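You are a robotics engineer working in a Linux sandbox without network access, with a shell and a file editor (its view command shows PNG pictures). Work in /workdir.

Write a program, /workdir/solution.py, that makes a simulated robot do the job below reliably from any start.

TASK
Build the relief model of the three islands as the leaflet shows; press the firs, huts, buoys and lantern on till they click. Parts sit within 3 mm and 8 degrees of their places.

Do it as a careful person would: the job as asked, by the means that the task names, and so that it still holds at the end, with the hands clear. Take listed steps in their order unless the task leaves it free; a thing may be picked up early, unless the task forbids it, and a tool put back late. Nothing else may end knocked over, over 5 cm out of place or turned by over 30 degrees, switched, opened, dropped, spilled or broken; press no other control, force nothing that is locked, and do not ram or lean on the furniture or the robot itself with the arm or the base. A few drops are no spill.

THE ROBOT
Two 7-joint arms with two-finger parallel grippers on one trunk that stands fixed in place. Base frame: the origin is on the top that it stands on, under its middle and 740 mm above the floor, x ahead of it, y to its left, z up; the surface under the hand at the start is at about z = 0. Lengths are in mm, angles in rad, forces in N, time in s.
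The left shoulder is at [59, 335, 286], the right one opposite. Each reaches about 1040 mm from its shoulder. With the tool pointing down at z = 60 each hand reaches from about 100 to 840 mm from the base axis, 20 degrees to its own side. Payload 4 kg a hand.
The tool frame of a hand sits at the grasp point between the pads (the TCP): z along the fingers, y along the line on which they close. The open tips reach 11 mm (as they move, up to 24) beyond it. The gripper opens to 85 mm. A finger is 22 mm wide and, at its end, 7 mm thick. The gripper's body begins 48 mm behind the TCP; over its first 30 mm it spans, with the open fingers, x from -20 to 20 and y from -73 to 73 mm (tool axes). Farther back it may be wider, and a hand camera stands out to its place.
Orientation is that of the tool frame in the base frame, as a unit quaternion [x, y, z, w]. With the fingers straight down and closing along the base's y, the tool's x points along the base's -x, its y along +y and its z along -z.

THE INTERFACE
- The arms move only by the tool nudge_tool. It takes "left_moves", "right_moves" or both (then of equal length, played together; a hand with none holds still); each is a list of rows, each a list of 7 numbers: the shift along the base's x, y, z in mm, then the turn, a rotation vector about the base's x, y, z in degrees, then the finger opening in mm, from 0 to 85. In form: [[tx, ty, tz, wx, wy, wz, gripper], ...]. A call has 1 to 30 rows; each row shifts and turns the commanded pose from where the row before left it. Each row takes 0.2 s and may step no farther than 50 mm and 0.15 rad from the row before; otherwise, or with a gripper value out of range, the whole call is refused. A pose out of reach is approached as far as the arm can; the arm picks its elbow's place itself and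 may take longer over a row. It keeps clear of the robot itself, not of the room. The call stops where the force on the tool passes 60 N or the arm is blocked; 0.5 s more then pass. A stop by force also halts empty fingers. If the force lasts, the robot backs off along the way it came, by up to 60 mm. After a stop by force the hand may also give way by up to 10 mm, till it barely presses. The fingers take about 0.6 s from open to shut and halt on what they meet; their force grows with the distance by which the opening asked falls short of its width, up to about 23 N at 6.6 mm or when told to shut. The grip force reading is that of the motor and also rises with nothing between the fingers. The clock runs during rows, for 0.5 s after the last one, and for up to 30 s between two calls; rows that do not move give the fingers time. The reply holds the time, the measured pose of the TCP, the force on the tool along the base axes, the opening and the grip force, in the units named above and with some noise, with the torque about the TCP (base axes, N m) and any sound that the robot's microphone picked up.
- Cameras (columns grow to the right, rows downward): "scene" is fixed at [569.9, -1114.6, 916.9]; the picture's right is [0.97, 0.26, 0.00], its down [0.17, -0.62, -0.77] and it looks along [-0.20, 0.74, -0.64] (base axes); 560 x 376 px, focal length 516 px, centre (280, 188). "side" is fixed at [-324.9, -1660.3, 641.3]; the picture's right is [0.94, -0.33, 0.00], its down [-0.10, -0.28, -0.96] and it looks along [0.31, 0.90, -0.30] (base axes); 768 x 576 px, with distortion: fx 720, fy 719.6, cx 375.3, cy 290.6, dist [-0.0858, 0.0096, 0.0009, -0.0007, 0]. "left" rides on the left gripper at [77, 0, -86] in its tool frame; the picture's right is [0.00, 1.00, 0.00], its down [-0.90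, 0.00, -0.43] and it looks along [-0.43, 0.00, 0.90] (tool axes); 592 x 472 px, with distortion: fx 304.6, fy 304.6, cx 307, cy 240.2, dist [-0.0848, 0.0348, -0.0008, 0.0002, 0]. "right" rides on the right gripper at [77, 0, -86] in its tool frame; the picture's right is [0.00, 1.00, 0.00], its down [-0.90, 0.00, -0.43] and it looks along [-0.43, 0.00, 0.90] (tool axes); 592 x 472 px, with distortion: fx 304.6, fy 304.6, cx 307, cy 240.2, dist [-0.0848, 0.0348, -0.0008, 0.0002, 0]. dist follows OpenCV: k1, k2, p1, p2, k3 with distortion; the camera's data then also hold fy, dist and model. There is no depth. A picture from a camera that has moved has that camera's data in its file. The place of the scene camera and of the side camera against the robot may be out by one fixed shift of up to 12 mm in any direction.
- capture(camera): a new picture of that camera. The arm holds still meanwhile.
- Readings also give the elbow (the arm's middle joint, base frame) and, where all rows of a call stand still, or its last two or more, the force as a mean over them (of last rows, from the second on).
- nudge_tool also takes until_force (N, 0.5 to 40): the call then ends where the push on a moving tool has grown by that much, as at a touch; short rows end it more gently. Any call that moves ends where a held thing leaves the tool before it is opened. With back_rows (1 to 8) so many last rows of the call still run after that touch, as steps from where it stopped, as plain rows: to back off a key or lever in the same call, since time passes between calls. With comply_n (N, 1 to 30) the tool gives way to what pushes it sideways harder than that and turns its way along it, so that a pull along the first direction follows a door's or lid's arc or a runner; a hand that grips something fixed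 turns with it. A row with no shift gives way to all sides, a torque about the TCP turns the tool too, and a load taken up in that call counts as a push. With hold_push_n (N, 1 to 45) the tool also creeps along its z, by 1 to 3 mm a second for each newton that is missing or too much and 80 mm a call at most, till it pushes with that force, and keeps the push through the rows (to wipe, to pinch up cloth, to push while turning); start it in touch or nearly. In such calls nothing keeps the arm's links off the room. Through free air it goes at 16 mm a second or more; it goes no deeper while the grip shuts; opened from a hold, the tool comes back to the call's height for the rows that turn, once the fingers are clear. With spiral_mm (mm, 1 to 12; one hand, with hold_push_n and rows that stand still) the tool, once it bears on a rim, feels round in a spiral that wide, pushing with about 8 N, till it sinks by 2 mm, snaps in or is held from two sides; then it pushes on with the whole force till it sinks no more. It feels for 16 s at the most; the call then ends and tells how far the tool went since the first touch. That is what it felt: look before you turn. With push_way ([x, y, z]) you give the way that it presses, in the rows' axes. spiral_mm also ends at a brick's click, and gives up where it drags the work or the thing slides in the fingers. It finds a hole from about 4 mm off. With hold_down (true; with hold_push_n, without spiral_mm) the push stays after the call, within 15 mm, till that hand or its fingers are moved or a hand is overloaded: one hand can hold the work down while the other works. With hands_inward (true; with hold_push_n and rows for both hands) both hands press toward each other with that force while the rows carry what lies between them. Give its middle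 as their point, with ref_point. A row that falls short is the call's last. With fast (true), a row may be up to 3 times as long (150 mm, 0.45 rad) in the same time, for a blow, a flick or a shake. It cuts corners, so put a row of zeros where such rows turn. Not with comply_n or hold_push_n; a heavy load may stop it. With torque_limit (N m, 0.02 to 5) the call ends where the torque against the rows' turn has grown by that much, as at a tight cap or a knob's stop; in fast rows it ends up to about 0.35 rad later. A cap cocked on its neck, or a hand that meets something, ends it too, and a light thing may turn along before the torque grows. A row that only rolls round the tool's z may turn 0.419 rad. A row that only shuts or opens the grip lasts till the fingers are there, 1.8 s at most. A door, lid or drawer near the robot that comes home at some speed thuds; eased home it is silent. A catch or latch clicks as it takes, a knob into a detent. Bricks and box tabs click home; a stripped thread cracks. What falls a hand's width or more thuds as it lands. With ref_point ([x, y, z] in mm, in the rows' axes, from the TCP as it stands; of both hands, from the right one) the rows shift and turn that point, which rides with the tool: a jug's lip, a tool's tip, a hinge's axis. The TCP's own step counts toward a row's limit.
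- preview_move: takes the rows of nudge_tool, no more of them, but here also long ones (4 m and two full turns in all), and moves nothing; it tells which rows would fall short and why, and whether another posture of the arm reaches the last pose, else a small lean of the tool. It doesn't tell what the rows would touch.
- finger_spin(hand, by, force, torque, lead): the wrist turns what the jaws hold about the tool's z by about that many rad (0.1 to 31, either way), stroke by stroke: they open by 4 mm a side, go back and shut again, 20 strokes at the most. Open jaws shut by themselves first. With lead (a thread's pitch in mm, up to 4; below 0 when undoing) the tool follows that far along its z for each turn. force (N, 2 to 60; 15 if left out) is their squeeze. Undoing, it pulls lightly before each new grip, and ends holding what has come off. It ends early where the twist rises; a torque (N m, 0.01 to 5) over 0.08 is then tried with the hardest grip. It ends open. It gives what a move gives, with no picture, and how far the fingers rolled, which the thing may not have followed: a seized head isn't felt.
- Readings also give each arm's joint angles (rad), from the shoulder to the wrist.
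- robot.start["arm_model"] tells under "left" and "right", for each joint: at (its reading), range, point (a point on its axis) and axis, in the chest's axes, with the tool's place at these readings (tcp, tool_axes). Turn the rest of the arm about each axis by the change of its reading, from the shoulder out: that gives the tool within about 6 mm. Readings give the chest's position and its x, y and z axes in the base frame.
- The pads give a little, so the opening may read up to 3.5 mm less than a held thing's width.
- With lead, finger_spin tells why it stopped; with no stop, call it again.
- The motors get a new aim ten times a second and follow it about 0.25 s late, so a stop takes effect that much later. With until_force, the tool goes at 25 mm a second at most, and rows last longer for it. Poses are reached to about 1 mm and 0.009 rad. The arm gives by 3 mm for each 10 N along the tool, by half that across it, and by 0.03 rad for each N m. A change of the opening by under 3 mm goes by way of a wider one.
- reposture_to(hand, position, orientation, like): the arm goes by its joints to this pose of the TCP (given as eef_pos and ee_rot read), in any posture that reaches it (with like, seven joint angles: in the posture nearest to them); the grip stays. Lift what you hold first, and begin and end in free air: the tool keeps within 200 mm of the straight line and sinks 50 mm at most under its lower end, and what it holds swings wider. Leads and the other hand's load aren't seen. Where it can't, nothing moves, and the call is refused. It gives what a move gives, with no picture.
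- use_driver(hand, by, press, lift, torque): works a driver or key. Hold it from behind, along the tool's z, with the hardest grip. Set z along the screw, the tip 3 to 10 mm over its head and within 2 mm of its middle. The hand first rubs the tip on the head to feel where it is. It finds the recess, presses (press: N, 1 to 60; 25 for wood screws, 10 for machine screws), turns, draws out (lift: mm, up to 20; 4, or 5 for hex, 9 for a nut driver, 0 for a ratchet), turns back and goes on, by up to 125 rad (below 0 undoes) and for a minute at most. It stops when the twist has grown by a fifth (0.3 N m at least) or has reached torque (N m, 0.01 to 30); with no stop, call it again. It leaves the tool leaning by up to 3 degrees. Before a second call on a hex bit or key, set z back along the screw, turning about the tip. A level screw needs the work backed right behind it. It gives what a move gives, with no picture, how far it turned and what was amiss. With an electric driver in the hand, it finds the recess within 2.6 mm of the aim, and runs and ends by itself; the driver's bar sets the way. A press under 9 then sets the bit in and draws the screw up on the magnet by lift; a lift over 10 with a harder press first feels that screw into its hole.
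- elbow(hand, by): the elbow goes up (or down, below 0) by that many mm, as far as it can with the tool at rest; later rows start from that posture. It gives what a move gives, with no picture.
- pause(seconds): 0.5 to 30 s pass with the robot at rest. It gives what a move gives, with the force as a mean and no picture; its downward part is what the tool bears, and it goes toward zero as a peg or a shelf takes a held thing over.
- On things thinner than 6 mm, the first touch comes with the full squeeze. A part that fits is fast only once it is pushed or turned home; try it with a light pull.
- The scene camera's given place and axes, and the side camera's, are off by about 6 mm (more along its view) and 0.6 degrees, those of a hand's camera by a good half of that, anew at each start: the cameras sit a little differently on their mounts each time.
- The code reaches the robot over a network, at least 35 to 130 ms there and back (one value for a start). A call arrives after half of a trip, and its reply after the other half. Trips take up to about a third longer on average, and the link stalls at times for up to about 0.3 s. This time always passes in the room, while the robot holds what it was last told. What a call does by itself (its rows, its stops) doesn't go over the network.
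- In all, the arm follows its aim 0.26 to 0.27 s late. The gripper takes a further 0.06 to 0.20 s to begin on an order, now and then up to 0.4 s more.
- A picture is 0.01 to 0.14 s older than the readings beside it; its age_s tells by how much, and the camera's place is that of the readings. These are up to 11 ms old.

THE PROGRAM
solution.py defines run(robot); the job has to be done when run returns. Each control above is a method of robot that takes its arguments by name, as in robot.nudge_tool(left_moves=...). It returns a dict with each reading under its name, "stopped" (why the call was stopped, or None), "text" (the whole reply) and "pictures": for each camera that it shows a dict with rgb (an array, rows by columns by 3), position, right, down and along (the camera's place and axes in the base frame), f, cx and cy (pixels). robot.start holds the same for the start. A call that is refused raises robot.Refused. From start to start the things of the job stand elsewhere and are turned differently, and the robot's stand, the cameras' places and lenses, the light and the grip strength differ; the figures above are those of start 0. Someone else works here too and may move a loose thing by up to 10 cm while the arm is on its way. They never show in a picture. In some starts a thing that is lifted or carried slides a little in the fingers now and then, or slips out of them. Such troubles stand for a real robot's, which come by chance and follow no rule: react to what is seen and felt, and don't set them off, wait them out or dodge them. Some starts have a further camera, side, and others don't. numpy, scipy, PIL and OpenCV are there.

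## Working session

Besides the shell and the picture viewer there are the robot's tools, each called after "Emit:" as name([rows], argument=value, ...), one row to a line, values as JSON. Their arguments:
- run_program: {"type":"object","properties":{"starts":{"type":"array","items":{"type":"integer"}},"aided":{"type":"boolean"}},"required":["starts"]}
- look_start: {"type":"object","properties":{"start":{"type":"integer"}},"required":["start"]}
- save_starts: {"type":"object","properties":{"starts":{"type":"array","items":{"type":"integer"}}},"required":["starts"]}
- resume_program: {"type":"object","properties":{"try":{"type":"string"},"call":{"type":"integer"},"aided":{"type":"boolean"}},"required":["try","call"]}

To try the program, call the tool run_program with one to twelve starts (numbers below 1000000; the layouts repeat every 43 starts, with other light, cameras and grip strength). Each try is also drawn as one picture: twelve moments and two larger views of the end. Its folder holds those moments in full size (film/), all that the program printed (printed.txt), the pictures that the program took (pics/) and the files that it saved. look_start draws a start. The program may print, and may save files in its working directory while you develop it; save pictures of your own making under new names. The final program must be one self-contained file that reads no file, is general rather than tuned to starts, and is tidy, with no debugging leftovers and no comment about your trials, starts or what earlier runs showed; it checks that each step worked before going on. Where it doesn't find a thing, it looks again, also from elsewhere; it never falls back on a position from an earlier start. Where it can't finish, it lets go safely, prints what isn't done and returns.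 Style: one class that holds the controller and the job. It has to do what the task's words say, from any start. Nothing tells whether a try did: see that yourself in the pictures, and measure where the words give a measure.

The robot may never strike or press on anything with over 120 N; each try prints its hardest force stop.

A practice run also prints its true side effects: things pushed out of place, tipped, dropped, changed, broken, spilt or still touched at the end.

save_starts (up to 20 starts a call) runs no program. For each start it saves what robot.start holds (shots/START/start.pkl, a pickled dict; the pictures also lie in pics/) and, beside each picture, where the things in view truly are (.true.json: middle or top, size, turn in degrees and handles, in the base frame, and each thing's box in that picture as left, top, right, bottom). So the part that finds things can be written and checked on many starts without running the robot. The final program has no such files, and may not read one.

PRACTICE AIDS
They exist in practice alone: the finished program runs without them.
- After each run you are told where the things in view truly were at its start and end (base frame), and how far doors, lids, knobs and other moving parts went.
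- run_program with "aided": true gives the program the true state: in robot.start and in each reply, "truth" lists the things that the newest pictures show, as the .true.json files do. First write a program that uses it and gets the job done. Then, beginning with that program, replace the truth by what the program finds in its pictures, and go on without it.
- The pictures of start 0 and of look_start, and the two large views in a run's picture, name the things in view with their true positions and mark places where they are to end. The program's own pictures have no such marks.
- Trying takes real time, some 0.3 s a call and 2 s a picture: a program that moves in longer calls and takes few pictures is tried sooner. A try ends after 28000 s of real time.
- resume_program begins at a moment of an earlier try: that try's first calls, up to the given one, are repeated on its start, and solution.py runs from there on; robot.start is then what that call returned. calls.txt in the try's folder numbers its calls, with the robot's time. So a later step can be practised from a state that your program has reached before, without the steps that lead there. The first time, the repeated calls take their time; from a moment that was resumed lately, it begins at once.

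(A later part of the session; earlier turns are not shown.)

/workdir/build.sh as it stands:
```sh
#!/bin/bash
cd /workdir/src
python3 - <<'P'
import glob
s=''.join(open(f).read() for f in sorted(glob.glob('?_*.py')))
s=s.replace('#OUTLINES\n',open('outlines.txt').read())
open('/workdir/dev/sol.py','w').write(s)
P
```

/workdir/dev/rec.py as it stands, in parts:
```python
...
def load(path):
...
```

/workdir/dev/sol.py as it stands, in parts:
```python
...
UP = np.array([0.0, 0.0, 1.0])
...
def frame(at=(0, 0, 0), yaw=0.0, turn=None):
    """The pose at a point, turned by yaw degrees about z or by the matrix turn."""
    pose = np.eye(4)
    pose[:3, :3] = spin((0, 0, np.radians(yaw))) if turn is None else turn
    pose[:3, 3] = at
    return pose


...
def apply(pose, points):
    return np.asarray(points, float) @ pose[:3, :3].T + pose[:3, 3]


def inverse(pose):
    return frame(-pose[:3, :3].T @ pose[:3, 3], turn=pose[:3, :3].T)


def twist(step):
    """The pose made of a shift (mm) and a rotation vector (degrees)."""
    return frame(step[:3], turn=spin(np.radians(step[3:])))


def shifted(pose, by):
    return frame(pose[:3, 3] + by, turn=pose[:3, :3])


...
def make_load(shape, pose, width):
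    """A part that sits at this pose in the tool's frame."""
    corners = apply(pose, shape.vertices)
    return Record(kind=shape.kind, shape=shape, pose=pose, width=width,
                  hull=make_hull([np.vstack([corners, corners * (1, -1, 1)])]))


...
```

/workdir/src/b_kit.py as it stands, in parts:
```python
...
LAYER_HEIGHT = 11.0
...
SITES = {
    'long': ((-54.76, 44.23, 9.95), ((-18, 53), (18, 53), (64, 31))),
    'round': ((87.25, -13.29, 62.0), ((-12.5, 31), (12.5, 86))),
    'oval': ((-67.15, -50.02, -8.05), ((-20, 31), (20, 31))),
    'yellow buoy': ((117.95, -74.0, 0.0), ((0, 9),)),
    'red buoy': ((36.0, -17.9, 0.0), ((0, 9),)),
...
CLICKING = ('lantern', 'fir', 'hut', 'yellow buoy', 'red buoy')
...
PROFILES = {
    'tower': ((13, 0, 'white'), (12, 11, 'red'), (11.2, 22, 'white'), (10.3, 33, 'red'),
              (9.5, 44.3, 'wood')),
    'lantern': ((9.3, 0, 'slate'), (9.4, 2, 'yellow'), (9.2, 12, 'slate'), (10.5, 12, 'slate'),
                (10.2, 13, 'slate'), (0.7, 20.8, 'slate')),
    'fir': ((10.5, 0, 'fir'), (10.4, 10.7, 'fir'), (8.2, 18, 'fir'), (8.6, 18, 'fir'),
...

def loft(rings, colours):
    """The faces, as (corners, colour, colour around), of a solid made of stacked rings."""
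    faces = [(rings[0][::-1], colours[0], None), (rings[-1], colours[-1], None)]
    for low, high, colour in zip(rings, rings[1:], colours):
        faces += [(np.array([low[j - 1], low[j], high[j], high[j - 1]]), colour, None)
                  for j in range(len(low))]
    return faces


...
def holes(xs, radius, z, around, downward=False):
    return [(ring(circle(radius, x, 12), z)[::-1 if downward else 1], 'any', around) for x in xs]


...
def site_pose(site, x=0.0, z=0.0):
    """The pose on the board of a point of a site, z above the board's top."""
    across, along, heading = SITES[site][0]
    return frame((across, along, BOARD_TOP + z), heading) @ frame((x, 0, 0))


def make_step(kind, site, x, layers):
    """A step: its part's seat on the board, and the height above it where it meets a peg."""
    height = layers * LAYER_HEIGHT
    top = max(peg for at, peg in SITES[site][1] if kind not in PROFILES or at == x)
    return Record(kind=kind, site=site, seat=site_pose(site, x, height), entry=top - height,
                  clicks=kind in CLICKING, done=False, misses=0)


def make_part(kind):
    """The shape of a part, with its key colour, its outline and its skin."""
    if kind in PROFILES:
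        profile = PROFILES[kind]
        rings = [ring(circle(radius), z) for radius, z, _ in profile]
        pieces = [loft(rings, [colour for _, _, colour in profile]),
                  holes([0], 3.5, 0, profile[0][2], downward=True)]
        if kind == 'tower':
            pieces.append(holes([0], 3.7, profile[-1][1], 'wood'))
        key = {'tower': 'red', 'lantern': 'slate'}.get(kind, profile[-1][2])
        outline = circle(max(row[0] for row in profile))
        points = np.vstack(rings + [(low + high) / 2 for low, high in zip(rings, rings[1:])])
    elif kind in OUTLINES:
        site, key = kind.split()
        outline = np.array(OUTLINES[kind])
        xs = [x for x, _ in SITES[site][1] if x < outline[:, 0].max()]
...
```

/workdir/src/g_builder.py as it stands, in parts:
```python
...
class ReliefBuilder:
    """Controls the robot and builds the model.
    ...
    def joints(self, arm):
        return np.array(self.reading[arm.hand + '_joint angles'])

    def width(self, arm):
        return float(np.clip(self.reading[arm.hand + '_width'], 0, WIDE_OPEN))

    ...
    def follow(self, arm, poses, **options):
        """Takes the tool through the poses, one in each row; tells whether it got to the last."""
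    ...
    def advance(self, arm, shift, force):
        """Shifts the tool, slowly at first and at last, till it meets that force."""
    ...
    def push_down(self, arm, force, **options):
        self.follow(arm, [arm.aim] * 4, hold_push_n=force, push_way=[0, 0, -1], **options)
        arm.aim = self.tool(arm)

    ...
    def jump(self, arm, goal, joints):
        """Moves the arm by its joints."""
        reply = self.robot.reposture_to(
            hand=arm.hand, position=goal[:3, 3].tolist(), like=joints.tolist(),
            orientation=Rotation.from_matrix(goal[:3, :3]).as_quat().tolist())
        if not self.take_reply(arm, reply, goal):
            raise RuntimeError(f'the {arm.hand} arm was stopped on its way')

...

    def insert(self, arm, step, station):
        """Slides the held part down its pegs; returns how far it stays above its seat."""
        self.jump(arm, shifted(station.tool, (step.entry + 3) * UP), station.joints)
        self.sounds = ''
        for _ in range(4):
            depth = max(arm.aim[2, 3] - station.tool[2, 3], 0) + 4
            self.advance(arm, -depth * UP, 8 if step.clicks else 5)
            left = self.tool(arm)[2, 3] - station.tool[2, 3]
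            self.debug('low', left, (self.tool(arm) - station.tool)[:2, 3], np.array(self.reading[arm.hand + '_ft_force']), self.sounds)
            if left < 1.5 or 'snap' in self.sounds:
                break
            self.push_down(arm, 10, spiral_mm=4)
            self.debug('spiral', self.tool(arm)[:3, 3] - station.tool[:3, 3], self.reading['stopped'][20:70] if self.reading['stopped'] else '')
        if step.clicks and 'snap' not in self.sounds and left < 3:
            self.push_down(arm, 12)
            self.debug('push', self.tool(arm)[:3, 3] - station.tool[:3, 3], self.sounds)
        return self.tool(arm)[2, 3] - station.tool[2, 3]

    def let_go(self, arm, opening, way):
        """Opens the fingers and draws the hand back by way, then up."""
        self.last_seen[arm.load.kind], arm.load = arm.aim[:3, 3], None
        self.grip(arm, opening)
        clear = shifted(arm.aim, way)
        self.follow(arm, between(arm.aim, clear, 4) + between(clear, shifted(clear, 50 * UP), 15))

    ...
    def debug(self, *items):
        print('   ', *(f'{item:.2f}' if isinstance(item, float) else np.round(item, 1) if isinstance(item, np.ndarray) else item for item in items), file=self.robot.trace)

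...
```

View /workdir/view/a.png

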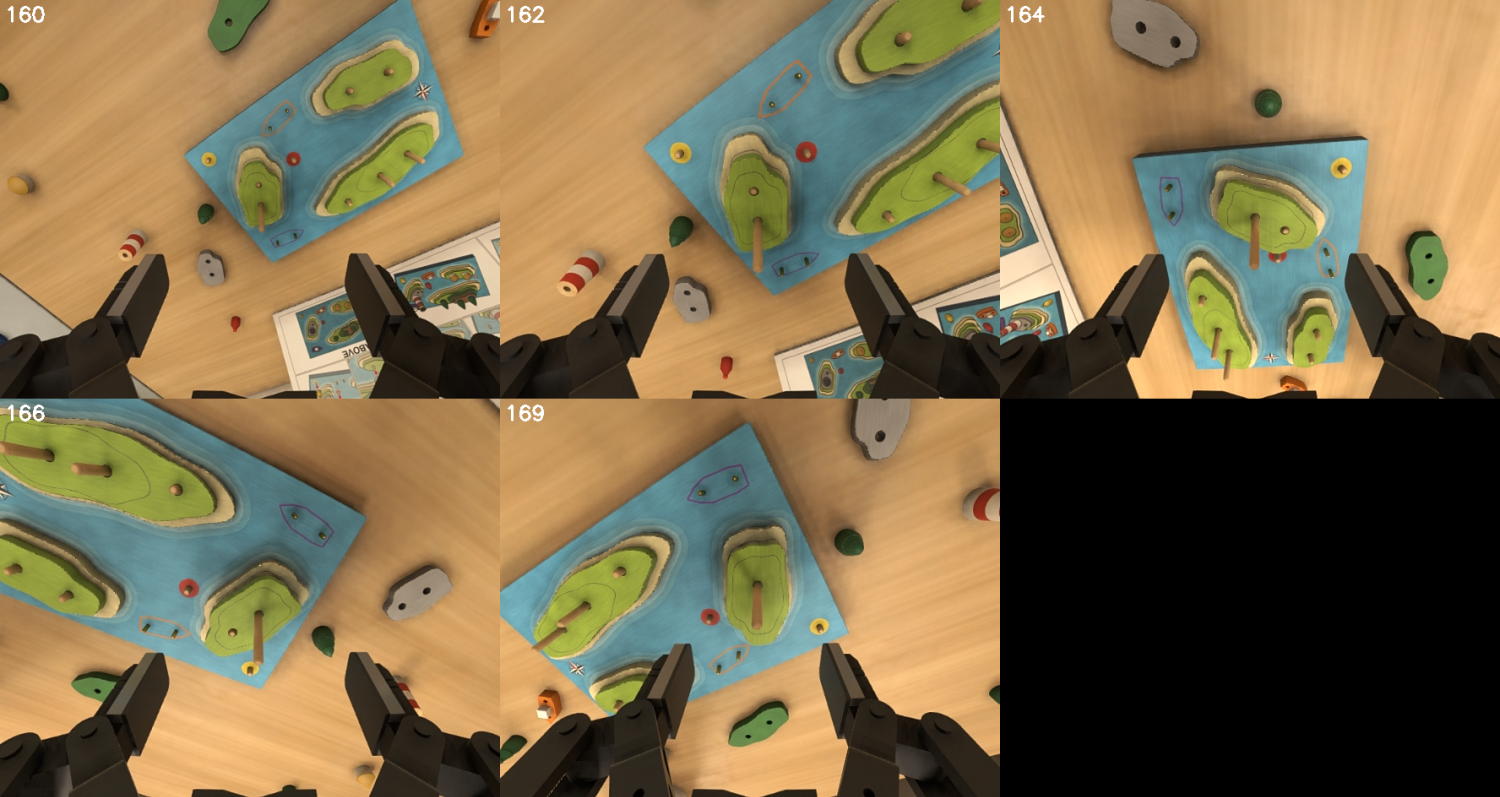

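```bash
cd /workdir && python3 - <<'E'
import re
def sub(f,a,b,cnt=1):
    s=open('src/'+f).read(); assert s.count(a)>=1,(f,a); open('src/'+f,'w').write(s.replace(a,b,cnt))
sub('b_kit.py','''    """A step: its part's seat on the board, and the height above it where it meets a peg."""
    height = layers * LAYER_HEIGHT
    top = max(peg for at, peg in SITES[site][1] if kind not in PROFILES or at == x)
    return Record(kind=kind, site=site, seat=site_pose(site, x, height), entry=top - height,
                  clicks=kind in CLICKING, done=False, misses=0)
''','''    """A step: its part's seat on the board, and the x and height of the pegs as seen from there."""
    height = layers * LAYER_HEIGHT
    pegs = [(at - x, top - height) for at, top in SITES[site][1]
            if top > height and (kind not in PROFILES or at == x)]
    return Record(kind=kind, site=site, seat=site_pose(site, x, height), pegs=pegs,
                  entry=max(top for _, top in pegs), clicks=kind in CLICKING, done=False, misses=0)
''')
sub('b_kit.py','''        pieces = [loft(rings, [colour for _, _, colour in profile]),
                  holes([0], 3.5, 0, profile[0][2], downward=True)]
''','''        pieces = [loft(rings, [colour for _, _, colour in profile], foot='wood'),
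                  holes([0], 3.5, 0, 'wood', downward=True)]
''')
sub('b_kit.py','''def loft(rings, colours):
    """The faces, as (corners, colour, colour around), of a solid made of stacked rings."""
    faces = [(rings[0][::-1], colours[0], None), (rings[-1], colours[-1], None)]''','''def loft(rings, colours, foot=None):
    """The faces, as (corners, colour, colour around), of a solid made of stacked rings."""
    faces = [(rings[0][::-1], foot or colours[0], None), (rings[-1], colours[-1], None)]''')
s=open('src/g_builder.py').read()
a=s.index('    def insert(self'); b=s.index('    def let_go(')
s=s[:a]+'''    def give_way(self, arm, step, left):
        """Presses lightly, and then shifts and turns the part as the pegs push it.

        left is the part's height above its seat. Once the pegs are deep in, it is also tilted.
        """
        start, depth = arm.aim, np.clip(step.entry - left, 0, arm.load.shape.high[2])
        pegs = [x for x, top in step.pegs if top > min(left, step.entry - 1)]
        pivot = apply(start @ arm.load.pose, (np.mean(pegs), 0, depth / 2))
        self.follow(arm, [shifted(start, -1.2 * UP)] * 4)
        force = np.array(self.reading[arm.hand + '_mean force'])
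        couple = self.reading[arm.hand + '_moment'] - np.cross(pivot - start[:3, 3], force) / 1000
        couple *= (depth > 6, depth > 6, len(pegs) > 1)
        turn = np.clip(20 * np.sign(couple) * np.maximum(np.abs(couple) - 0.03, 0), -1.2, 1.2)
        shift = np.clip(0.22 * force[:2], -1, 1)
        self.debug('feel', left, force, couple * 100, self.tool(arm)[:3, 3] - start[:3, 3])
        self.follow(arm, [frame(pivot) @ twist((*shift, 0, *turn)) @ frame(-pivot) @ start] * 2)

    def insert(self, arm, step, station):
        """Slides the held part down its pegs; returns how far it stays above its seat."""
        def left():
            return self.tool(arm)[2, 3] - station.tool[2, 3]

        self.jump(arm, shifted(station.tool, (step.entry + 8) * UP), station.joints)
        self.sounds = ''
        self.advance(arm, -12.5 * UP, 3)
        for number, force in enumerate((4, 4, 5, 5, 6, 6, 7, 8, 9, 10)):
            if left() > step.entry + 2 or number > 1 and left() > step.entry - 1.5:
                break
            self.give_way(arm, step, left())
            pressing = step.clicks and left() < step.entry - 3
            self.advance(arm, -(left() + 4) * UP, max(force, 8 * pressing))
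            self.debug('low', left(), (self.tool(arm) - station.tool)[:2, 3], np.array(self.reading[arm.hand + '_ft_force']), self.sounds)
            if left() < 1.5 or 'snap' in self.sounds or number > 1 and left() < 3.5:
                break
        if step.clicks and 'snap' not in self.sounds and left() < 3.5:
            self.push_down(arm, 12)
            self.debug('push', self.tool(arm)[:3, 3] - station.tool[:3, 3], self.sounds)
        return left()

'''+s[b:]
open('src/g_builder.py','w').write(s)
E
./build.sh; cat > solution.py <<'E'
import sys; sys.path.insert(0,'/workdir/dev')
import numpy as np, sol, pickle
from types import SimpleNamespace as NS
CASES={(324,-287):('014_start2','left',2,[-7,.1,24.1],-27),(380,-83):('014_start4','left',0,[17,1.4,22.3],-80),(292,-610):('014_start7','right',5,[-13,.5,23.7],-31)}
def run(robot):
    for k,(run,hand,n,g,yaw) in CASES.items():
        if np.abs(np.array(robot.start[hand+'_eef_pos'][:2])-k).max()<3: break
    first=pickle.load(open('/workdir/runs/%s/log.pkl'%run,'rb'))[2]
    st=dict(robot.start,arm_model=first['arm_model'])
    r=NS(start=st,Refused=robot.Refused,nudge_tool=robot.nudge_tool,reposture_to=robot.reposture_to,capture=robot.capture,trace=sys.stdout)
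    b=sol.ReliefBuilder(r); arm=[a for a in b.arms if a.hand==hand][0]; step=b.steps[n]; arm.opening=0
    tool=arm.aim; part=sol.frame(tool[:3,3],yaw)@sol.frame(-np.array(g))
    arm.load=sol.make_load(b.shapes[step.kind],sol.inverse(tool)@part,b.width(arm))
    station=NS(tool=sol.shifted(tool,-(step.entry+3)*sol.UP),joints=b.joints(arm))
    print(b.insert(arm,step,station),b.reading['clock'])
E
```

```text
(no output)
```

Emit:
resume_program(try="014_start2", call=78)

```text
start 2: the program ran to its end; ended at 284 s after 23 calls; force stops 0; side effects: relief beacon0 is still touched; picture: runs/018_start2/film.png
truly, at the start (base frame, mm): blue sea board middle [345.0, -204.0, 52.0], turned -90.0 degrees; long sand layer middle [282.0, -657.0, 6.0], turned -35.0 degrees; long meadow layer middle [491.0, -217.0, 6.0], turned -92.0 degrees; long forest layer middle [531.0, 80.0, 6.0], turned -9.0 degrees; long hilltop layer middle [135.0, 135.0, 6.0], turned -100.0 degrees; round sand layer middle [346.0, 51.0, 6.0], turned 179.0 degrees; round meadow layer middle [261.0, -524.0, 6.0], turned 15.0 degrees; round rock layer middle [464.0, -496.0, 6.0], turned 143.0 degrees; oval sand layer middle [487.0, -47.0, 6.0], turned -87.0 degrees; oval meadow layer middle [232.0, -409.0, 6.0], turned -173.0 degrees; lighthouse tower middle [391.0, -392.0, 22.0], turned 151.0 degrees; orange model boat middle [158.0, -282.0, 10.0], turned 153.0 degrees; purple model boat middle [211.0, -41.0, 10.0], turned 84.0 degrees; model fir middle [382.0, -524.0, 19.0], turned 129.0 degrees; model fir middle [249.0, 90.0, 19.0], turned 106.0 degrees; model fir middle [408.0, -624.0, 19.0], turned -93.0 degrees
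truly, at the end (base frame, mm): blue sea board middle [345.0, -204.0, 52.0], turned -90.0 degrees; long sand layer middle [392.0, -166.0, 24.0], turned -80.0 degrees; long meadow layer middle [491.0, -217.0, 6.0], turned -92.0 degrees; long forest layer middle [531.0, 80.0, 6.0], turned -9.0 degrees; long hilltop layer middle [135.0, 135.0, 6.0], turned -100.0 degrees; round sand layer middle [334.0, -292.0, 24.0], turned -27.0 degrees; round meadow layer middle [261.0, -524.0, 6.0], turned 15.0 degrees; round rock layer middle [464.0, -496.0, 6.0], turned 143.0 degrees; oval sand layer middle [295.0, -136.0, 24.0], turned -98.0 degrees; oval meadow layer middle [232.0, -409.0, 6.0], turned -173.0 degrees; lighthouse tower middle [391.0, -392.0, 22.0], turned 151.0 degrees; orange model boat middle [158.0, -282.0, 10.0], turned 153.0 degrees; purple model boat middle [211.0, -41.0, 10.0], turned 84.0 degrees; model fir middle [382.0, -524.0, 19.0], turned 129.0 degrees; model fir middle [249.0, 90.0, 19.0], turned 106.0 degrees; model fir middle [408.0, -624.0, 19.0], turned -93.0 degrees
    feel 81.90 [-0.2 -0.   0. ] [ 0. -0.  0.] [-0.4 -0.4 -0.8]
    low 72.30 [ 0.  -0.1] [ 0.8  0.4 -1.4] 
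    feel 72.30 [-0.1  0.2 -0.3] [-2.6  2.3 -0. ] [0.  0.  0.1]
    low 72.40 [ 0.  -0.1] [ 0.  -0.1  0.1] 
    feel 72.40 [-0.1  0.4  1.6] [-0.2  0.5  0. ] [ 0.   0.  -0.3]
    low 71.50 [ 0.  -0.1] [0.  0.2 1.1] 
    feel 71.50 [-0.1 -0.2  1.7] [2.8 2.7 0. ] [-0.1  0.  -0.1]
    low 71.20 [ 0.  -0.1] [ 0.3 -0.1  0.3] 
    feel 71.20 [0.  0.6 1.9] [ 4.5  8.3 -0. ] [ 0.   0.  -0.1]
    low 30.50 [ 0.3 -0.1] [ 1.6 -1.5  1.5] 
    feel 30.50 [ 0.9 -0.8  0.5] [ 2.7  8.  -0.8] [0.  0.  0.1]
    low 30.10 [0.5 0.1] [ 0.  -0.3  0.7] 
    feel 30.10 [-0.3  0.6  1.9] [-1.5  2.4 -1.2] [ 0.   0.  -0.1]
    low 0.40 [ 0.8 -0.3] [-0.7  2.1  5. ] 
0.3999999999999915 283.5
```

```bash
cd /workdir; ls; ls dev dev/cases 2>/dev/null | head -150; wc -l src/*; cat build.sh; cat dev/old014/h0.log dev/old014/h1.log | tail -20; nproc
```

```text
build.sh
dev
pics
runs
shots
solution.py
src
start0
view
dev:
__pycache__
a.txt
b.txt
ba1.py
bias.py
boardcams.pkl
boardcams2.pkl
c1.py
calls.py
cam.py
cases
crops.py
devrun.py
dump1.py
inhand_a.pkl
inhand_b.pkl
k1.py
k2.py
lean.pkl
lib0.py
lib1.py
m1.py
m2.py
m3.py
m4.py
mkstate.py
mount0.pkl
old014
ortho.npy
outl.pkl
pegs.npy
pics.py
rec.py
refit.py
rp.py
sol.py
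sol013.py
src013
st3.pkl
starts.json
t.py
t1.py
t2.py
t_ik.py
vt.py
xp.py

dev/cases:
014_0_choose_0058.pkl
014_0_choose_0067.pkl
014_0_choose_0151.pkl
014_0_choose_0154.pkl
014_0_locate_0058.pkl
014_0_locate_0151.pkl
014_0_stray_0052.pkl
014_0_stray_0110.pkl
014_0_stray_0144.pkl
014_6_choose_0148.pkl
014_6_choose_0151.pkl
014_6_choose_0237.pkl
014_6_choose_0239.pkl
014_6_locate_0148.pkl
014_6_locate_0237.pkl
014_6_locate_0380.pkl
014_6_locate_0430.pkl
014_6_locate_0457.pkl
014_6_stray_0140.pkl
014_6_stray_0185.pkl
014_6_stray_0198.pkl
014_6_stray_0231.pkl
014_6_stray_0374.pkl
014_6_stray_0382.pkl
trace0.txt
trace6.txt
    87 src/a_head.py
   229 src/b_kit.py
   239 src/c_vision.py
   223 src/d_find.py
   187 src/e_arm.py
   182 src/f_plan.py
   902 src/g_builder.py
    52 src/outlines.txt
  2101 total
#!/bin/bash
cd /workdir/src
python3 - <<'P'
import glob
s=''.join(open(f).read() for f in sorted(glob.glob('?_*.py')))
s=s.replace('#OUTLINES\n',open('outlines.txt').read())
open('/workdir/dev/sol.py','w').write(s)
P
2
```

```bash
cd /workdir; cat src/a_head.py src/b_kit.py
```

```text
"""Builds the relief model of the three islands, step by step as the leaflet shows.

Lengths are in mm and poses are 4 x 4 matrices. The functions at the top describe the kit, match
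it to pictures and model the arms; the class ReliefBuilder controls the robot and does the job.
"""
from functools import lru_cache
from itertools import islice, product
from types import SimpleNamespace as Record

import cv2
import numpy as np
from scipy import ndimage
from scipy.spatial import ConvexHull, cKDTree
from scipy.spatial.transform import Rotation

UP = np.array([0.0, 0.0, 1.0])


# ---------------------------------------------------------------- poses

def frame(at=(0, 0, 0), yaw=0.0, turn=None):
    """The pose at a point, turned by yaw degrees about z or by the matrix turn."""
    pose = np.eye(4)
    pose[:3, :3] = spin((0, 0, np.radians(yaw))) if turn is None else turn
    pose[:3, 3] = at
    return pose


def spin(vector):
    return Rotation.from_rotvec(vector).as_matrix()


def spin_vector(turn):
    return Rotation.from_matrix(turn).as_rotvec()


def apply(pose, points):
    return np.asarray(points, float) @ pose[:3, :3].T + pose[:3, 3]


def inverse(pose):
    return frame(-pose[:3, :3].T @ pose[:3, 3], turn=pose[:3, :3].T)


def twist(step):
    """The pose made of a shift (mm) and a rotation vector (degrees)."""
    return frame(step[:3], turn=spin(np.radians(step[3:])))


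def shifted(pose, by):
    return frame(pose[:3, 3] + by, turn=pose[:3, :3])


def distance(pose, other):
    return np.linalg.norm(pose[:3, 3] - other[:3, 3])


def angle_between(pose, other):
    return np.degrees(np.linalg.norm(spin_vector(pose[:3, :3] @ other[:3, :3].T)))


def between(pose, goal, step=30.0):
    """Poses on the straight way to the goal, at most step and 6 degrees apart."""
    count = int(max(distance(goal, pose) / step, angle_between(goal, pose) / 6)) + 1
    shift, turn = (goal - pose)[:3, 3], spin_vector(goal[:3, :3] @ pose[:3, :3].T)
    return [frame(pose[:3, 3] + share * shift, turn=spin(share * turn) @ pose[:3, :3])
            for share in np.arange(1, count + 1) / count]


def tilt_of(pose):
    """The angle in degrees between the pose's z and the vertical."""
    return np.degrees(np.arccos(np.clip(pose[2, 2], -1, 1)))


def heading_of(pose):
    return np.degrees(np.arctan2(pose[1, 0], pose[0, 0]))


def unit(vectors):
    return vectors / np.maximum(np.linalg.norm(vectors, axis=-1, keepdims=True), 1e-9)


def lattice(xs, ys, z):
    """Points at height z, in rows of equal y."""
    x, y = np.meshgrid(xs, ys)
    return np.stack([x, y, np.full(x.shape, float(z))], -1)


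# ---------------------------------------------------------------- the kit

# Red, green and blue, in a picture that is balanced on the colour of the table.
COLOURS = {
    'any': (0, 0, 0), 'table': (200, 152, 95), 'sea': (112, 160, 170), 'shoal': (136, 175, 179),
    'surf': (175, 200, 193), 'beach': (230, 208, 165), 'rim': (25, 35, 38),
    'sand': (238, 213, 148), 'meadow': (162, 171, 66), 'forest': (80, 114, 55),
    'hilltop': (152, 103, 64), 'rock': (162, 144, 121), 'fir': (52, 72, 37), 'red': (160, 48, 28),
    'yellow': (200, 155, 40), 'white': (225, 203, 170), 'wood': (215, 165, 108),
    'thatch': (180, 128, 53), 'slate': (80, 71, 61), 'orange': (205, 116, 48),
    'purple': (118, 80, 114),
}
INK = {name: number for number, name in enumerate(COLOURS)}
PALETTE = np.array(list(COLOURS.values()), np.float32)
WARM_SHADE = np.array([0.13, -0.03, -0.2], np.float32)

BOARD_SIZE = (280.0, 190.0)
BOARD_TOP = 18.0
LAYER_HEIGHT = 11.0
# Islands, buoys and boats on the board: x, y and heading of each; then x and height of its pegs.
SITES = {
    'long': ((-54.76, 44.23, 9.95), ((-18, 53), (18, 53), (64, 31))),
    'round': ((87.25, -13.29, 62.0), ((-12.5, 31), (12.5, 86))),
    'oval': ((-67.15, -50.02, -8.05), ((-20, 31), (20, 31))),
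    'yellow buoy': ((117.95, -74.0, 0.0), ((0, 9),)),
    'red buoy': ((36.0, -17.9, 0.0), ((0, 9),)),
    'purple boat': ((101.03, 69.84, 172.0), ((-13, 11), (13, 11))),
    'orange boat': ((25.9, -66.21, 12.0), ((-13, 11), (13, 11))),
}
# The leaflet's order: the part, its site, its x on the site and the number of layers under it.
STEPS = (
    ('long sand', 'long', 0, 0), ('oval sand', 'oval', 0, 0), ('round sand', 'round', 0, 0),
    ('long meadow', 'long', 0, 1), ('oval meadow', 'oval', 0, 1), ('round meadow', 'round', 0, 1),
    ('round rock', 'round', 0, 2), ('long forest', 'long', 0, 2), ('long hilltop', 'long', 0, 3),
    ('tower', 'round', 12.5, 3), ('lantern', 'round', 12.5, 7),
    ('fir', 'long', 64, 2), ('fir', 'long', 18, 4), ('fir', 'long', -18, 4),
    ('hut', 'oval', 20, 2), ('hut', 'oval', -20, 2),
    ('yellow buoy', 'yellow buoy', 0, 0), ('red buoy', 'red buoy', 0, 0),
    ('purple boat', 'purple boat', 0, 0), ('orange boat', 'orange boat', 0, 0),
)
CLICKING = ('lantern', 'fir', 'hut', 'yellow buoy', 'red buoy')
#OUTLINES
HULL = [(25.5, 0), (19.2, 4.7), (9, 8.9), (-9, 8.9), (-19.5, 7.2), (-19.5, -7.2), (-9, -8.9),
        (9, -8.9), (19.2, -4.7)]
# Turned parts: radius and height of each ring from the foot up, with the colour above that ring.
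PROFILES = {
    'tower': ((13, 0, 'white'), (12, 11, 'red'), (11.2, 22, 'white'), (10.3, 33, 'red'),
              (9.5, 44.3, 'wood')),
    'lantern': ((9.3, 0, 'slate'), (9.4, 2, 'yellow'), (9.2, 12, 'slate'), (10.5, 12, 'slate'),
                (10.2, 13, 'slate'), (0.7, 20.8, 'slate')),
    'fir': ((10.5, 0, 'fir'), (10.4, 10.7, 'fir'), (8.2, 18, 'fir'), (8.6, 18, 'fir'),
            (5, 27, 'fir'), (5.4, 27, 'fir'), (0.4, 37.4, 'fir')),
    'hut': ((11.6, 0, 'white'), (11.6, 11.8, 'thatch'), (13, 11.8, 'thatch'), (13.2, 13, 'thatch'),
            (0.9, 26.8, 'thatch')),
    'yellow buoy': ((8.3, 0, 'yellow'), (8.1, 11, 'yellow'), (2.9, 20, 'yellow'),
                    (2.9, 24, 'yellow')),
    'red buoy': ((8.3, 0, 'red'), (8.1, 11, 'red'), (2.9, 20, 'red'), (2.9, 24, 'red')),
}


def circle(radius, x=0.0, corners=20):
    angles = np.arange(corners) * 2 * np.pi / corners
    return np.c_[x + radius * np.cos(angles), radius * np.sin(angles)]


def rectangle(length, width, x=0.0):
    return np.array([(-1, -1), (1, -1), (1, 1), (-1, 1)]) * (length / 2, width / 2) + (x, 0)


def subdivided(outline, spacing):
    """The same closed outline with no side longer than spacing."""
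    outline = np.asarray(outline, float)
    return np.vstack([np.linspace(a, b, int(np.linalg.norm(b - a) // spacing) + 1, endpoint=False)
                      for a, b in zip(outline, np.roll(outline, -1, 0))])


def widened(outline, by):
    outline = np.asarray(outline, float)
    sides = unit(np.roll(outline, -1, 0) - outline)
    along = unit(sides + np.roll(sides, 1, 0))
    return outline + by * np.c_[along[:, 1], -along[:, 0]] / (along * sides).sum(1)[:, None]


def ring(outline, z):
    return np.c_[outline, np.full(len(outline), float(z))]


def loft(rings, colours, foot=None):
    """The faces, as (corners, colour, colour around), of a solid made of stacked rings."""
    faces = [(rings[0][::-1], foot or colours[0], None), (rings[-1], colours[-1], None)]
    for low, high, colour in zip(rings, rings[1:], colours):
        faces += [(np.array([low[j - 1], low[j], high[j], high[j - 1]]), colour, None)
                  for j in range(len(low))]
    return faces


def prism(outline, low, high, side, top):
    return loft([ring(outline, low), ring(outline, high)], [side, top])


def holes(xs, radius, z, around, downward=False):
    return [(ring(circle(radius, x, 12), z)[::-1 if downward else 1], 'any', around) for x in xs]


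def make_shape(pieces, spacing=3.0):
    """Turns lists of faces, later lists drawn over earlier ones, into a shape that can be matched.

    Besides the faces it holds samples of their edges, each with the faces on its two sides.
    """
    faces = [face for piece in pieces for face in piece]
    corners = [face[0] for face in faces]
    normals = unit(np.array([np.cross(c, np.roll(c, -1, 0)).sum(0) for c in corners]))
    sides = {(tuple(a.round(2)), tuple(b.round(2))): number for number, c in enumerate(corners)
             for a, b in zip(c, np.roll(c, -1, 0))}
    samples = []
    for (a, b), face in sides.items():
        other = sides.get((b, a), face)
        inner, outer = faces[face][1], faces[face][2] or faces[other][1]
        sharp = inner != outer or normals[face] @ normals[other] < 0.3
        crease = sharp and (len(corners[face]), face) >= (len(corners[other]), other)
        a, b = np.array(a), np.array(b)
        count = int(np.linalg.norm(b - a) // spacing) + 1
        samples += [(a + (b - a) * (k + 0.5) / count, unit(b - a), face, other, INK[inner],
                     INK[outer], crease) for k in range(count)]
    names = ('points', 'tangents', 'face', 'other', 'inner', 'outer', 'crease')
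    vertices = np.vstack(corners)
    return Record(
        vertices=vertices, starts=np.cumsum([0] + [len(c) for c in corners]), normals=normals,
        centres=np.array([c.mean(0) for c in corners]), inks=[INK[face[1]] for face in faces],
        ranks=np.array([rank for rank, piece in enumerate(pieces) for _ in piece]),
        edges=Record(**dict(zip(names, map(np.array, zip(*samples))))),
        low=vertices.min(0), high=vertices.max(0), middle=(vertices.min(0) + vertices.max(0)) / 2)


def skin(outline, low, high, spacing=4.0):
    """Points on the walls and the top of a prism, as an obstacle."""
    outline = np.asarray(outline, np.float32)
    inside = lattice(*(np.arange(a, b, spacing) for a, b in
                       zip(outline.min(0), outline.max(0))), high).reshape(-1, 3)
    inside = inside[[cv2.pointPolygonTest(outline, (x, y), False) > 0 for x, y, _ in inside]]
    heights = np.linspace(high, low, int((high - low) // (2 * spacing)) + 2)
    return np.vstack([ring(subdivided(outline, spacing), z) for z in heights] + [inside])


def dots_on(shape, count=240):
    """Points spread evenly over the shape's faces, with the normal and the colour at each."""
    fans = [(face, shape.centres[face], a, b) for face, ink in enumerate(shape.inks) if ink
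            for corners in [shape.vertices[shape.starts[face]:shape.starts[face + 1]]]
            for a, b in zip(corners, np.roll(corners, -1, 0))]
    faces, centres, firsts, seconds = map(np.array, zip(*fans))
    areas = np.cumsum(np.linalg.norm(np.cross(firsts - centres, seconds - centres), axis=1))
    numbers = np.arange(count) + 0.5
    chosen = np.searchsorted(areas, numbers / count * areas[-1])
    out, across = np.sqrt(numbers * 0.618 % 1)[:, None], (numbers * 0.755 % 1)[:, None]
    rim = across * firsts[chosen] + (1 - across) * seconds[chosen]
    return Record(points=out * rim + (1 - out) * centres[chosen],
                  normals=shape.normals[faces[chosen]], inks=np.array(shape.inks)[faces[chosen]])


def site_pose(site, x=0.0, z=0.0):
    """The pose on the board of a point of a site, z above the board's top."""
    across, along, heading = SITES[site][0]
    return frame((across, along, BOARD_TOP + z), heading) @ frame((x, 0, 0))


def make_step(kind, site, x, layers):
    """A step: its part's seat on the board, and the x and height of the pegs as seen from there."""
    height = layers * LAYER_HEIGHT
    pegs = [(at - x, top - height) for at, top in SITES[site][1]
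            if top > height and (kind not in PROFILES or at == x)]
    return Record(kind=kind, site=site, seat=site_pose(site, x, height), pegs=pegs,
                  entry=max(top for _, top in pegs), clicks=kind in CLICKING, done=False, misses=0)


def make_part(kind):
    """The shape of a part, with its key colour, its outline and its skin."""
    if kind in PROFILES:
        profile = PROFILES[kind]
        rings = [ring(circle(radius), z) for radius, z, _ in profile]
        pieces = [loft(rings, [colour for _, _, colour in profile], foot='wood'),
                  holes([0], 3.5, 0, 'wood', downward=True)]
        if kind == 'tower':
            pieces.append(holes([0], 3.7, profile[-1][1], 'wood'))
        key = {'tower': 'red', 'lantern': 'slate'}.get(kind, profile[-1][2])
        outline = circle(max(row[0] for row in profile))
        points = np.vstack(rings + [(low + high) / 2 for low, high in zip(rings, rings[1:])])
    elif kind in OUTLINES:
        site, key = kind.split()
        outline = np.array(OUTLINES[kind])
        xs = [x for x, _ in SITES[site][1] if x < outline[:, 0].max()]
        pieces = [prism(outline, 0, LAYER_HEIGHT, key, key),
                  holes(xs, 3.6, LAYER_HEIGHT, key) + holes(xs, 3.6, 0, key, downward=True)]
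        points = skin(outline, 0, LAYER_HEIGHT)
    else:
        key, outline = kind.split()[0], np.array(HULL, float)
        cabin = rectangle(12.1, 10.7, -0.2)
        pieces = [prism(outline, 0, 12, key, key),
                  holes([-13, 13], 2.5, 12, key) + holes([-13, 13], 2.5, 0, key, downward=True),
                  prism(cabin, 12, 20, 'white', 'white')]
        points = np.vstack([skin(outline, 0, 12), skin(cabin, 12, 20)])
    shape = make_shape(pieces)
    shape.kind, shape.key, shape.turned = kind, key, kind in PROFILES
    shape.outline, shape.skin, shape.dots = outline, points, dots_on(shape)
    shape.size = np.linalg.norm(shape.high - shape.low)
    return shape


def make_board():
    """The shapes of the printed board and of its pegs."""
    outline = subdivided(rectangle(*BOARD_SIZE), 30)
    pieces = [prism(outline, 0, BOARD_TOP, 'rim', 'sea'), [], []]
    pegs, points = [], []
    for site, (_, site_pegs) in SITES.items():
        place = site_pose(site)
        if site + ' sand' in OUTLINES:
            coast = OUTLINES[site + ' sand']
            pieces[1].append((apply(place, ring(widened(coast, 5.7), 0)), 'surf', 'shoal'))
            pieces[2].append((apply(place, ring(widened(coast, -0.6), 0)), 'beach', 'surf'))
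        elif site in PROFILES:
            pieces[2].append((apply(place, ring(circle(8.6), 0)), site.split()[0], 'sea'))
        for x, height in site_pegs:
            around = apply(place, ring(circle(3.2, x, 6), 0))[:, :2]
            pegs.append(prism(around, BOARD_TOP, BOARD_TOP + height, 'wood', 'wood'))
            points.append(skin(around, BOARD_TOP, BOARD_TOP + height))
    board, pegs = make_shape(pieces, 5.0), make_shape(pegs, 100.0)
    board.skin, pegs.skin = skin(outline, 0, BOARD_TOP), np.vstack(points)
    return board, pegs
```

```bash
cd /workdir; cat src/c_vision.py
```

```text
# ---------------------------------------------------------------- pictures

def table_gain(rgb):
    """The gains that give the table its usual colour, or None where too little of it shows."""
    logs = np.log(np.asarray(rgb, float)[::4, ::4].reshape(-1, 3) + 1)
    hues = logs - logs[:, [1]]
    table = PALETTE[INK['table']]
    centre = np.log(table / table[1])
    for width in (2.0, 1.4, 1.0, 1.0):
        near = (np.abs(hues - centre) < np.array([0.05, 1, 0.09]) * width).all(1)
        near &= logs[:, 0] > 4.5
        if near.mean() < 0.03:
            return None
        centre = np.median(hues[near], 0)
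    return table / np.exp(np.percentile(logs[near, 1], 70) + centre)


def make_view(picture, gain):
    """A picture with its colours balanced by the gains, and its camera."""
    image = (picture['rgb'] * gain).astype(np.float32)
    axes = np.array([picture['right'], picture['down'], picture['along']]).T
    return Record(image=image, hidden=np.zeros(image.shape[:2], np.uint8),
                  pose=frame(picture['position'], turn=Rotation.from_matrix(axes).as_matrix()),
                  focal=np.array([picture['f'], picture.get('fy', picture['f'])]),
                  centre=np.array([picture['cx'], picture['cy']]),
                  lens=np.array(picture.get('dist', np.zeros(5)), float))


def distort(view, x, y):
    k1, k2, p1, p2, k3 = view.lens
    r = x * x + y * y
    gain = 1 + r * (k1 + r * (k2 + r * k3))
    return (x * gain + 2 * p1 * x * y + p2 * (r + 2 * x * x),
            y * gain + p1 * (r + 2 * y * y) + 2 * p2 * x * y)


def project(view, points, camera=None):
    """The pixels of points of the base frame."""
    camera = view.pose if camera is None else camera
    local = (points - camera[:3, 3]) @ camera[:3, :3]
    flat = local[..., :2] / np.maximum(local[..., 2:], 1e-3)
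    flat = flat / np.maximum(np.linalg.norm(flat, axis=-1, keepdims=True) / 2, 1)
    return np.stack(distort(view, flat[..., 0], flat[..., 1]), -1) * view.focal + view.centre


def cast(view, pixels, z):
    """The points at height z that are seen at the pixels; NaN where there is none."""
    seen = (np.asarray(pixels, float) - view.centre) / view.focal
    flat = seen.copy()
    for _ in range(8):
        flat += seen - np.stack(distort(view, flat[..., 0], flat[..., 1]), -1)
    rays = np.insert(flat, 2, 1, axis=-1) @ view.pose[:3, :3].T
    drop = np.where(rays[..., 2:] < -0.05, rays[..., 2:], np.nan)
    return view.pose[:3, 3] + rays * (z - view.pose[2, 3]) / drop


def sample(image, pixels, how=cv2.INTER_LINEAR, beyond=0):
    """The image's values at an array of pixels with rows and columns."""
    return cv2.remap(image, np.asarray(pixels, np.float32), None, how, borderValue=(beyond,) * 4)


def is_hidden(mask, pixels):
    return sample(mask, pixels[None], cv2.INTER_NEAREST, 1)[0] > 0


def mismatch(rgb, colour, darkest=0.15):
    """How far colours are from a colour in any shade, in units of their usual scatter.

    Shade may be neutral, or warm where the light comes off the table.
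    """
    shade = (rgb * colour).sum(-1) / np.maximum((colour * colour).sum(-1), 1)
    expected = colour * np.clip(shade, darkest, 1.3)[..., None]
    warmer = expected * WARM_SHADE * np.clip(2.2 * (1 - shade), 0, 1)[..., None]
    along = ((rgb - expected) * warmer).sum(-1) / np.maximum((warmer * warmer).sum(-1), 1e-3)
    expected = expected + warmer * np.clip(along, 0, 1)[..., None]
    purity = 1 - colour.min(-1) / np.maximum(colour.max(-1), 1)
    scatter = 4 + np.linalg.norm(expected, axis=-1) * (0.02 + 0.05 * purity ** 2)
    return np.linalg.norm(rgb - expected, axis=-1) / scatter


def likeness(rgb, inks):
    return np.where(inks == INK['any'], 1, 1 / (1 + (mismatch(rgb, PALETTE[inks]) / 2) ** 4))


def facing(view, shape, pose):
    eye = apply(inverse(pose), view.pose[:3, 3])
    return ((eye - shape.centres) * shape.normals).sum(1) > 0, eye


def paint(view, shape, pose, canvas):
    """Draws the shape with the numbers of its colours, plus one."""
    front, eye = facing(view, shape, pose)
    pixels = np.round(project(view, apply(pose, shape.vertices)) * 8).astype(np.int32)
    is_cap = np.diff(shape.starts) > 4
    order = np.lexsort((-np.linalg.norm(shape.centres - eye, axis=1), is_cap, shape.ranks))
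    for face in order[front[order]]:
        cv2.fillPoly(canvas, [pixels[shape.starts[face]:shape.starts[face + 1]]],
                     shape.inks[face] + 1, shift=3)
    return canvas


def painted(view, things):
    """A picture of the (shape, pose) pairs, each drawn over the ones before it."""
    canvas = np.zeros_like(view.hidden)
    for shape, pose in things:
        paint(view, shape, pose, canvas)
    return canvas


def covered(view, things):
    """The same view, in which the (shape, pose) pairs count as hidden."""
    hidden = view.hidden | cv2.dilate(painted(view, things), np.ones((7, 7), np.uint8))
    return Record(**{**vars(view), 'hidden': hidden})


def visible_edges(view, shape, pose, creases):
    """The edge samples that the camera should see, with their pixels and outward normals."""
    edges = shape.edges
    front, _ = facing(view, shape, pose)
    rim = front[edges.face] & ~front[edges.other]
    crease = front[edges.face] & front[edges.other] & edges.crease
    chosen = np.flatnonzero(rim | (crease & (creases | (edges.inner != edges.outer))))
    points = edges.points[chosen]
    pixels = project(view, apply(pose, points))
    along = unit(project(view, apply(pose, points + 0.1 * edges.tangents[chosen])) - pixels)
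    normals = np.c_[-along[:, 1], along[:, 0]]
    drawn, hidden = painted(view, [(shape, pose)]), view.hidden
    within, without = (sample(drawn, (pixels + side * normals)[None], cv2.INTER_NEAREST)[0]
                       for side in (-1.3, 1.8))
    inner = edges.inner[chosen]
    outer = np.where(rim[chosen], np.maximum(without.astype(int) - 1, 0), edges.outer[chosen])
    printed = (edges.face == edges.other)[chosen]
    keep = (within == inner + 1) & np.where(rim[chosen], outer != inner,
                                            printed | (without == outer + 1))
    count = (keep | is_hidden(np.zeros_like(hidden), pixels)).sum()
    keep &= ~is_hidden(hidden, pixels - 2 * normals) & ~is_hidden(hidden, pixels + 2 * normals)
    return Record(view=view, points=points[keep], pixels=pixels[keep], normals=normals[keep],
                  inner=inner[keep], outer=outer[keep], drawn=drawn,
                  share=keep.sum() / max(count, 1))


def trace_edges(edges, reach):
    """Looks along each edge's normal for the step in colour; adds where it is and how clear."""
    steps = np.arange(-reach - 2.5, reach + 2.6, 0.5)
    rgb = sample(edges.view.image, edges.pixels[:, None] + edges.normals[:, None] * steps[:, None],
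                 cv2.INTER_CUBIC)
    change = np.linalg.norm(rgb[:, 4:] - rgb[:, :-4], axis=2)[:, 2:-2]
    light = np.linalg.norm(rgb, axis=2)
    contrast = change / (np.maximum(light[:, 6:-2], light[:, 2:-6]) + 40)
    inner, outer = edges.inner[:, None], edges.outer[:, None]
    own = likeness(rgb, inner)
    beyond = np.where(outer == INK['any'], 1 - 0.5 * own[:, 8:], likeness(rgb[:, 8:], outer))
    clear = contrast ** 2 / (contrast ** 2 + 0.01) * (0.15 + 0.85 * own[:, :-8] * beyond)
    peak = (change[:, 1:-1] >= change[:, :-2]) & (change[:, 1:-1] >= change[:, 2:])
    clear = clear[:, 1:-1] * peak
    best = np.argmax(clear * np.exp(-0.5 * (steps[5:-5] / reach) ** 2), axis=1)
    rows = np.arange(len(best))
    before, at, after = (change[rows, best + k] for k in range(3))
    fine = 0.25 * (after - before) / np.maximum(2 * at - before - after, 1e-3)
    offsets = steps[5:-5][best] + np.clip(fine, -0.25, 0.25)
    edges.found = edges.pixels + edges.normals * offsets[:, None]
    edges.weights = np.minimum(clear[rows, best] / 0.25, 1)
    return edges


def edge_errors(edges, pose, camera=None):
    seen = project(edges.view, apply(pose, edges.points), camera)
    return ((seen - edges.found) * edges.normals).sum(1)


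def settle(errors, weights, start, spread, scale):
    """One robust Gauss-Newton step on errors(x) in pixels, with x expected within spread of 0."""
    base = errors(start)
    slope = np.array([errors(start + 0.01 * axis) - base for axis in np.eye(len(start))]).T / 0.01
    step = np.zeros(len(start))
    for width in (3 * scale, 2 * scale, scale, scale):
        trust = weights / (1 + ((base + slope @ step) / width) ** 2) ** 2 / max(scale, 0.7) ** 2
        step = -np.linalg.solve(slope.T * trust @ slope + np.diag(1 / spread ** 2),
                                slope.T * trust @ base + start / spread ** 2)
    return start + step


def fill_of(edges):
    """How well the picture has the colours that the shape should show between its edges."""
    drawn, view = edges.drawn, edges.view
    core = (cv2.erode(drawn, None) == cv2.dilate(drawn, None)) & (drawn > 1) & (view.hidden == 0)
    every = 1 + core.sum() // 3000
    return likeness(view.image[core][::every], drawn[core][::every] - 1).mean() if core.any() else 0


def fit(views, shape, pose, spread, reaches=(6, 4, 2.5, 2), axes=np.eye(3)):
    """Moves the shape from the pose onto its edges in the views and rates the match.

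    spread gives the expected errors of the pose along and about the axes, in mm and degrees.
    """
    def posed(x):
        return pivot @ twist(x) @ inverse(pivot) @ pose

    def errors(x):
        moved = posed(x)
        return np.concatenate([edge_errors(edges, moved) for edges in seen])

    pivot = frame(apply(pose, shape.middle), turn=axes)
    step, spread = np.zeros(6), np.array(spread, float)
    for reach in reaches:
        seen = [visible_edges(view, shape, posed(step), reach < 3) for view in views]
        seen = [trace_edges(edges, reach) for edges in seen if len(edges.points) >= 8]
        if not seen:
            return Record(shape=shape, pose=pose, middle=pivot[:3, 3], score=0.0, share=0.0)
        weights = np.concatenate([edges.weights for edges in seen])
        step = settle(errors, weights, step, spread, reach / 3)
    close = (weights / (1 + (errors(step) / 0.9) ** 4)).mean()
    return Record(shape=shape, pose=posed(step), middle=apply(posed(step), shape.middle),
                  score=close * np.mean([fill_of(edges) for edges in seen]), edges=seen[0],
                  share=sum(edges.share for edges in seen) / len(views))


def best_of(matches):
    return max(matches, key=lambda match: match.score)


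def solve_mount(sightings, board, mount):
    """Fits the board's pose and the camera's pose on the tool to the board's edges in some views.

    Returns both poses and the median error, in pixels, of the worst view.
    """
    def poses(x):
        return board @ frame((x[0], x[1], 0), x[2]), mount @ twist(x[3:])

    def errors(x):
        pose, camera = poses(x)
        return [edge_errors(edges, pose, edges.view.tool @ camera) for edges in sightings]

    weights = np.concatenate([edges.weights for edges in sightings])
    x, spread = np.zeros(9), np.array([20, 20, 5, 3, 3, 3, 0.5, 0.5, 0.5])
    for scale in (10, 4, 1.5, 0.7, 0.7):
        x = settle(lambda x: np.concatenate(errors(x)), weights, x, spread, scale)
    return (*poses(x), max(np.median(np.abs(error)) for error in errors(x)))
```

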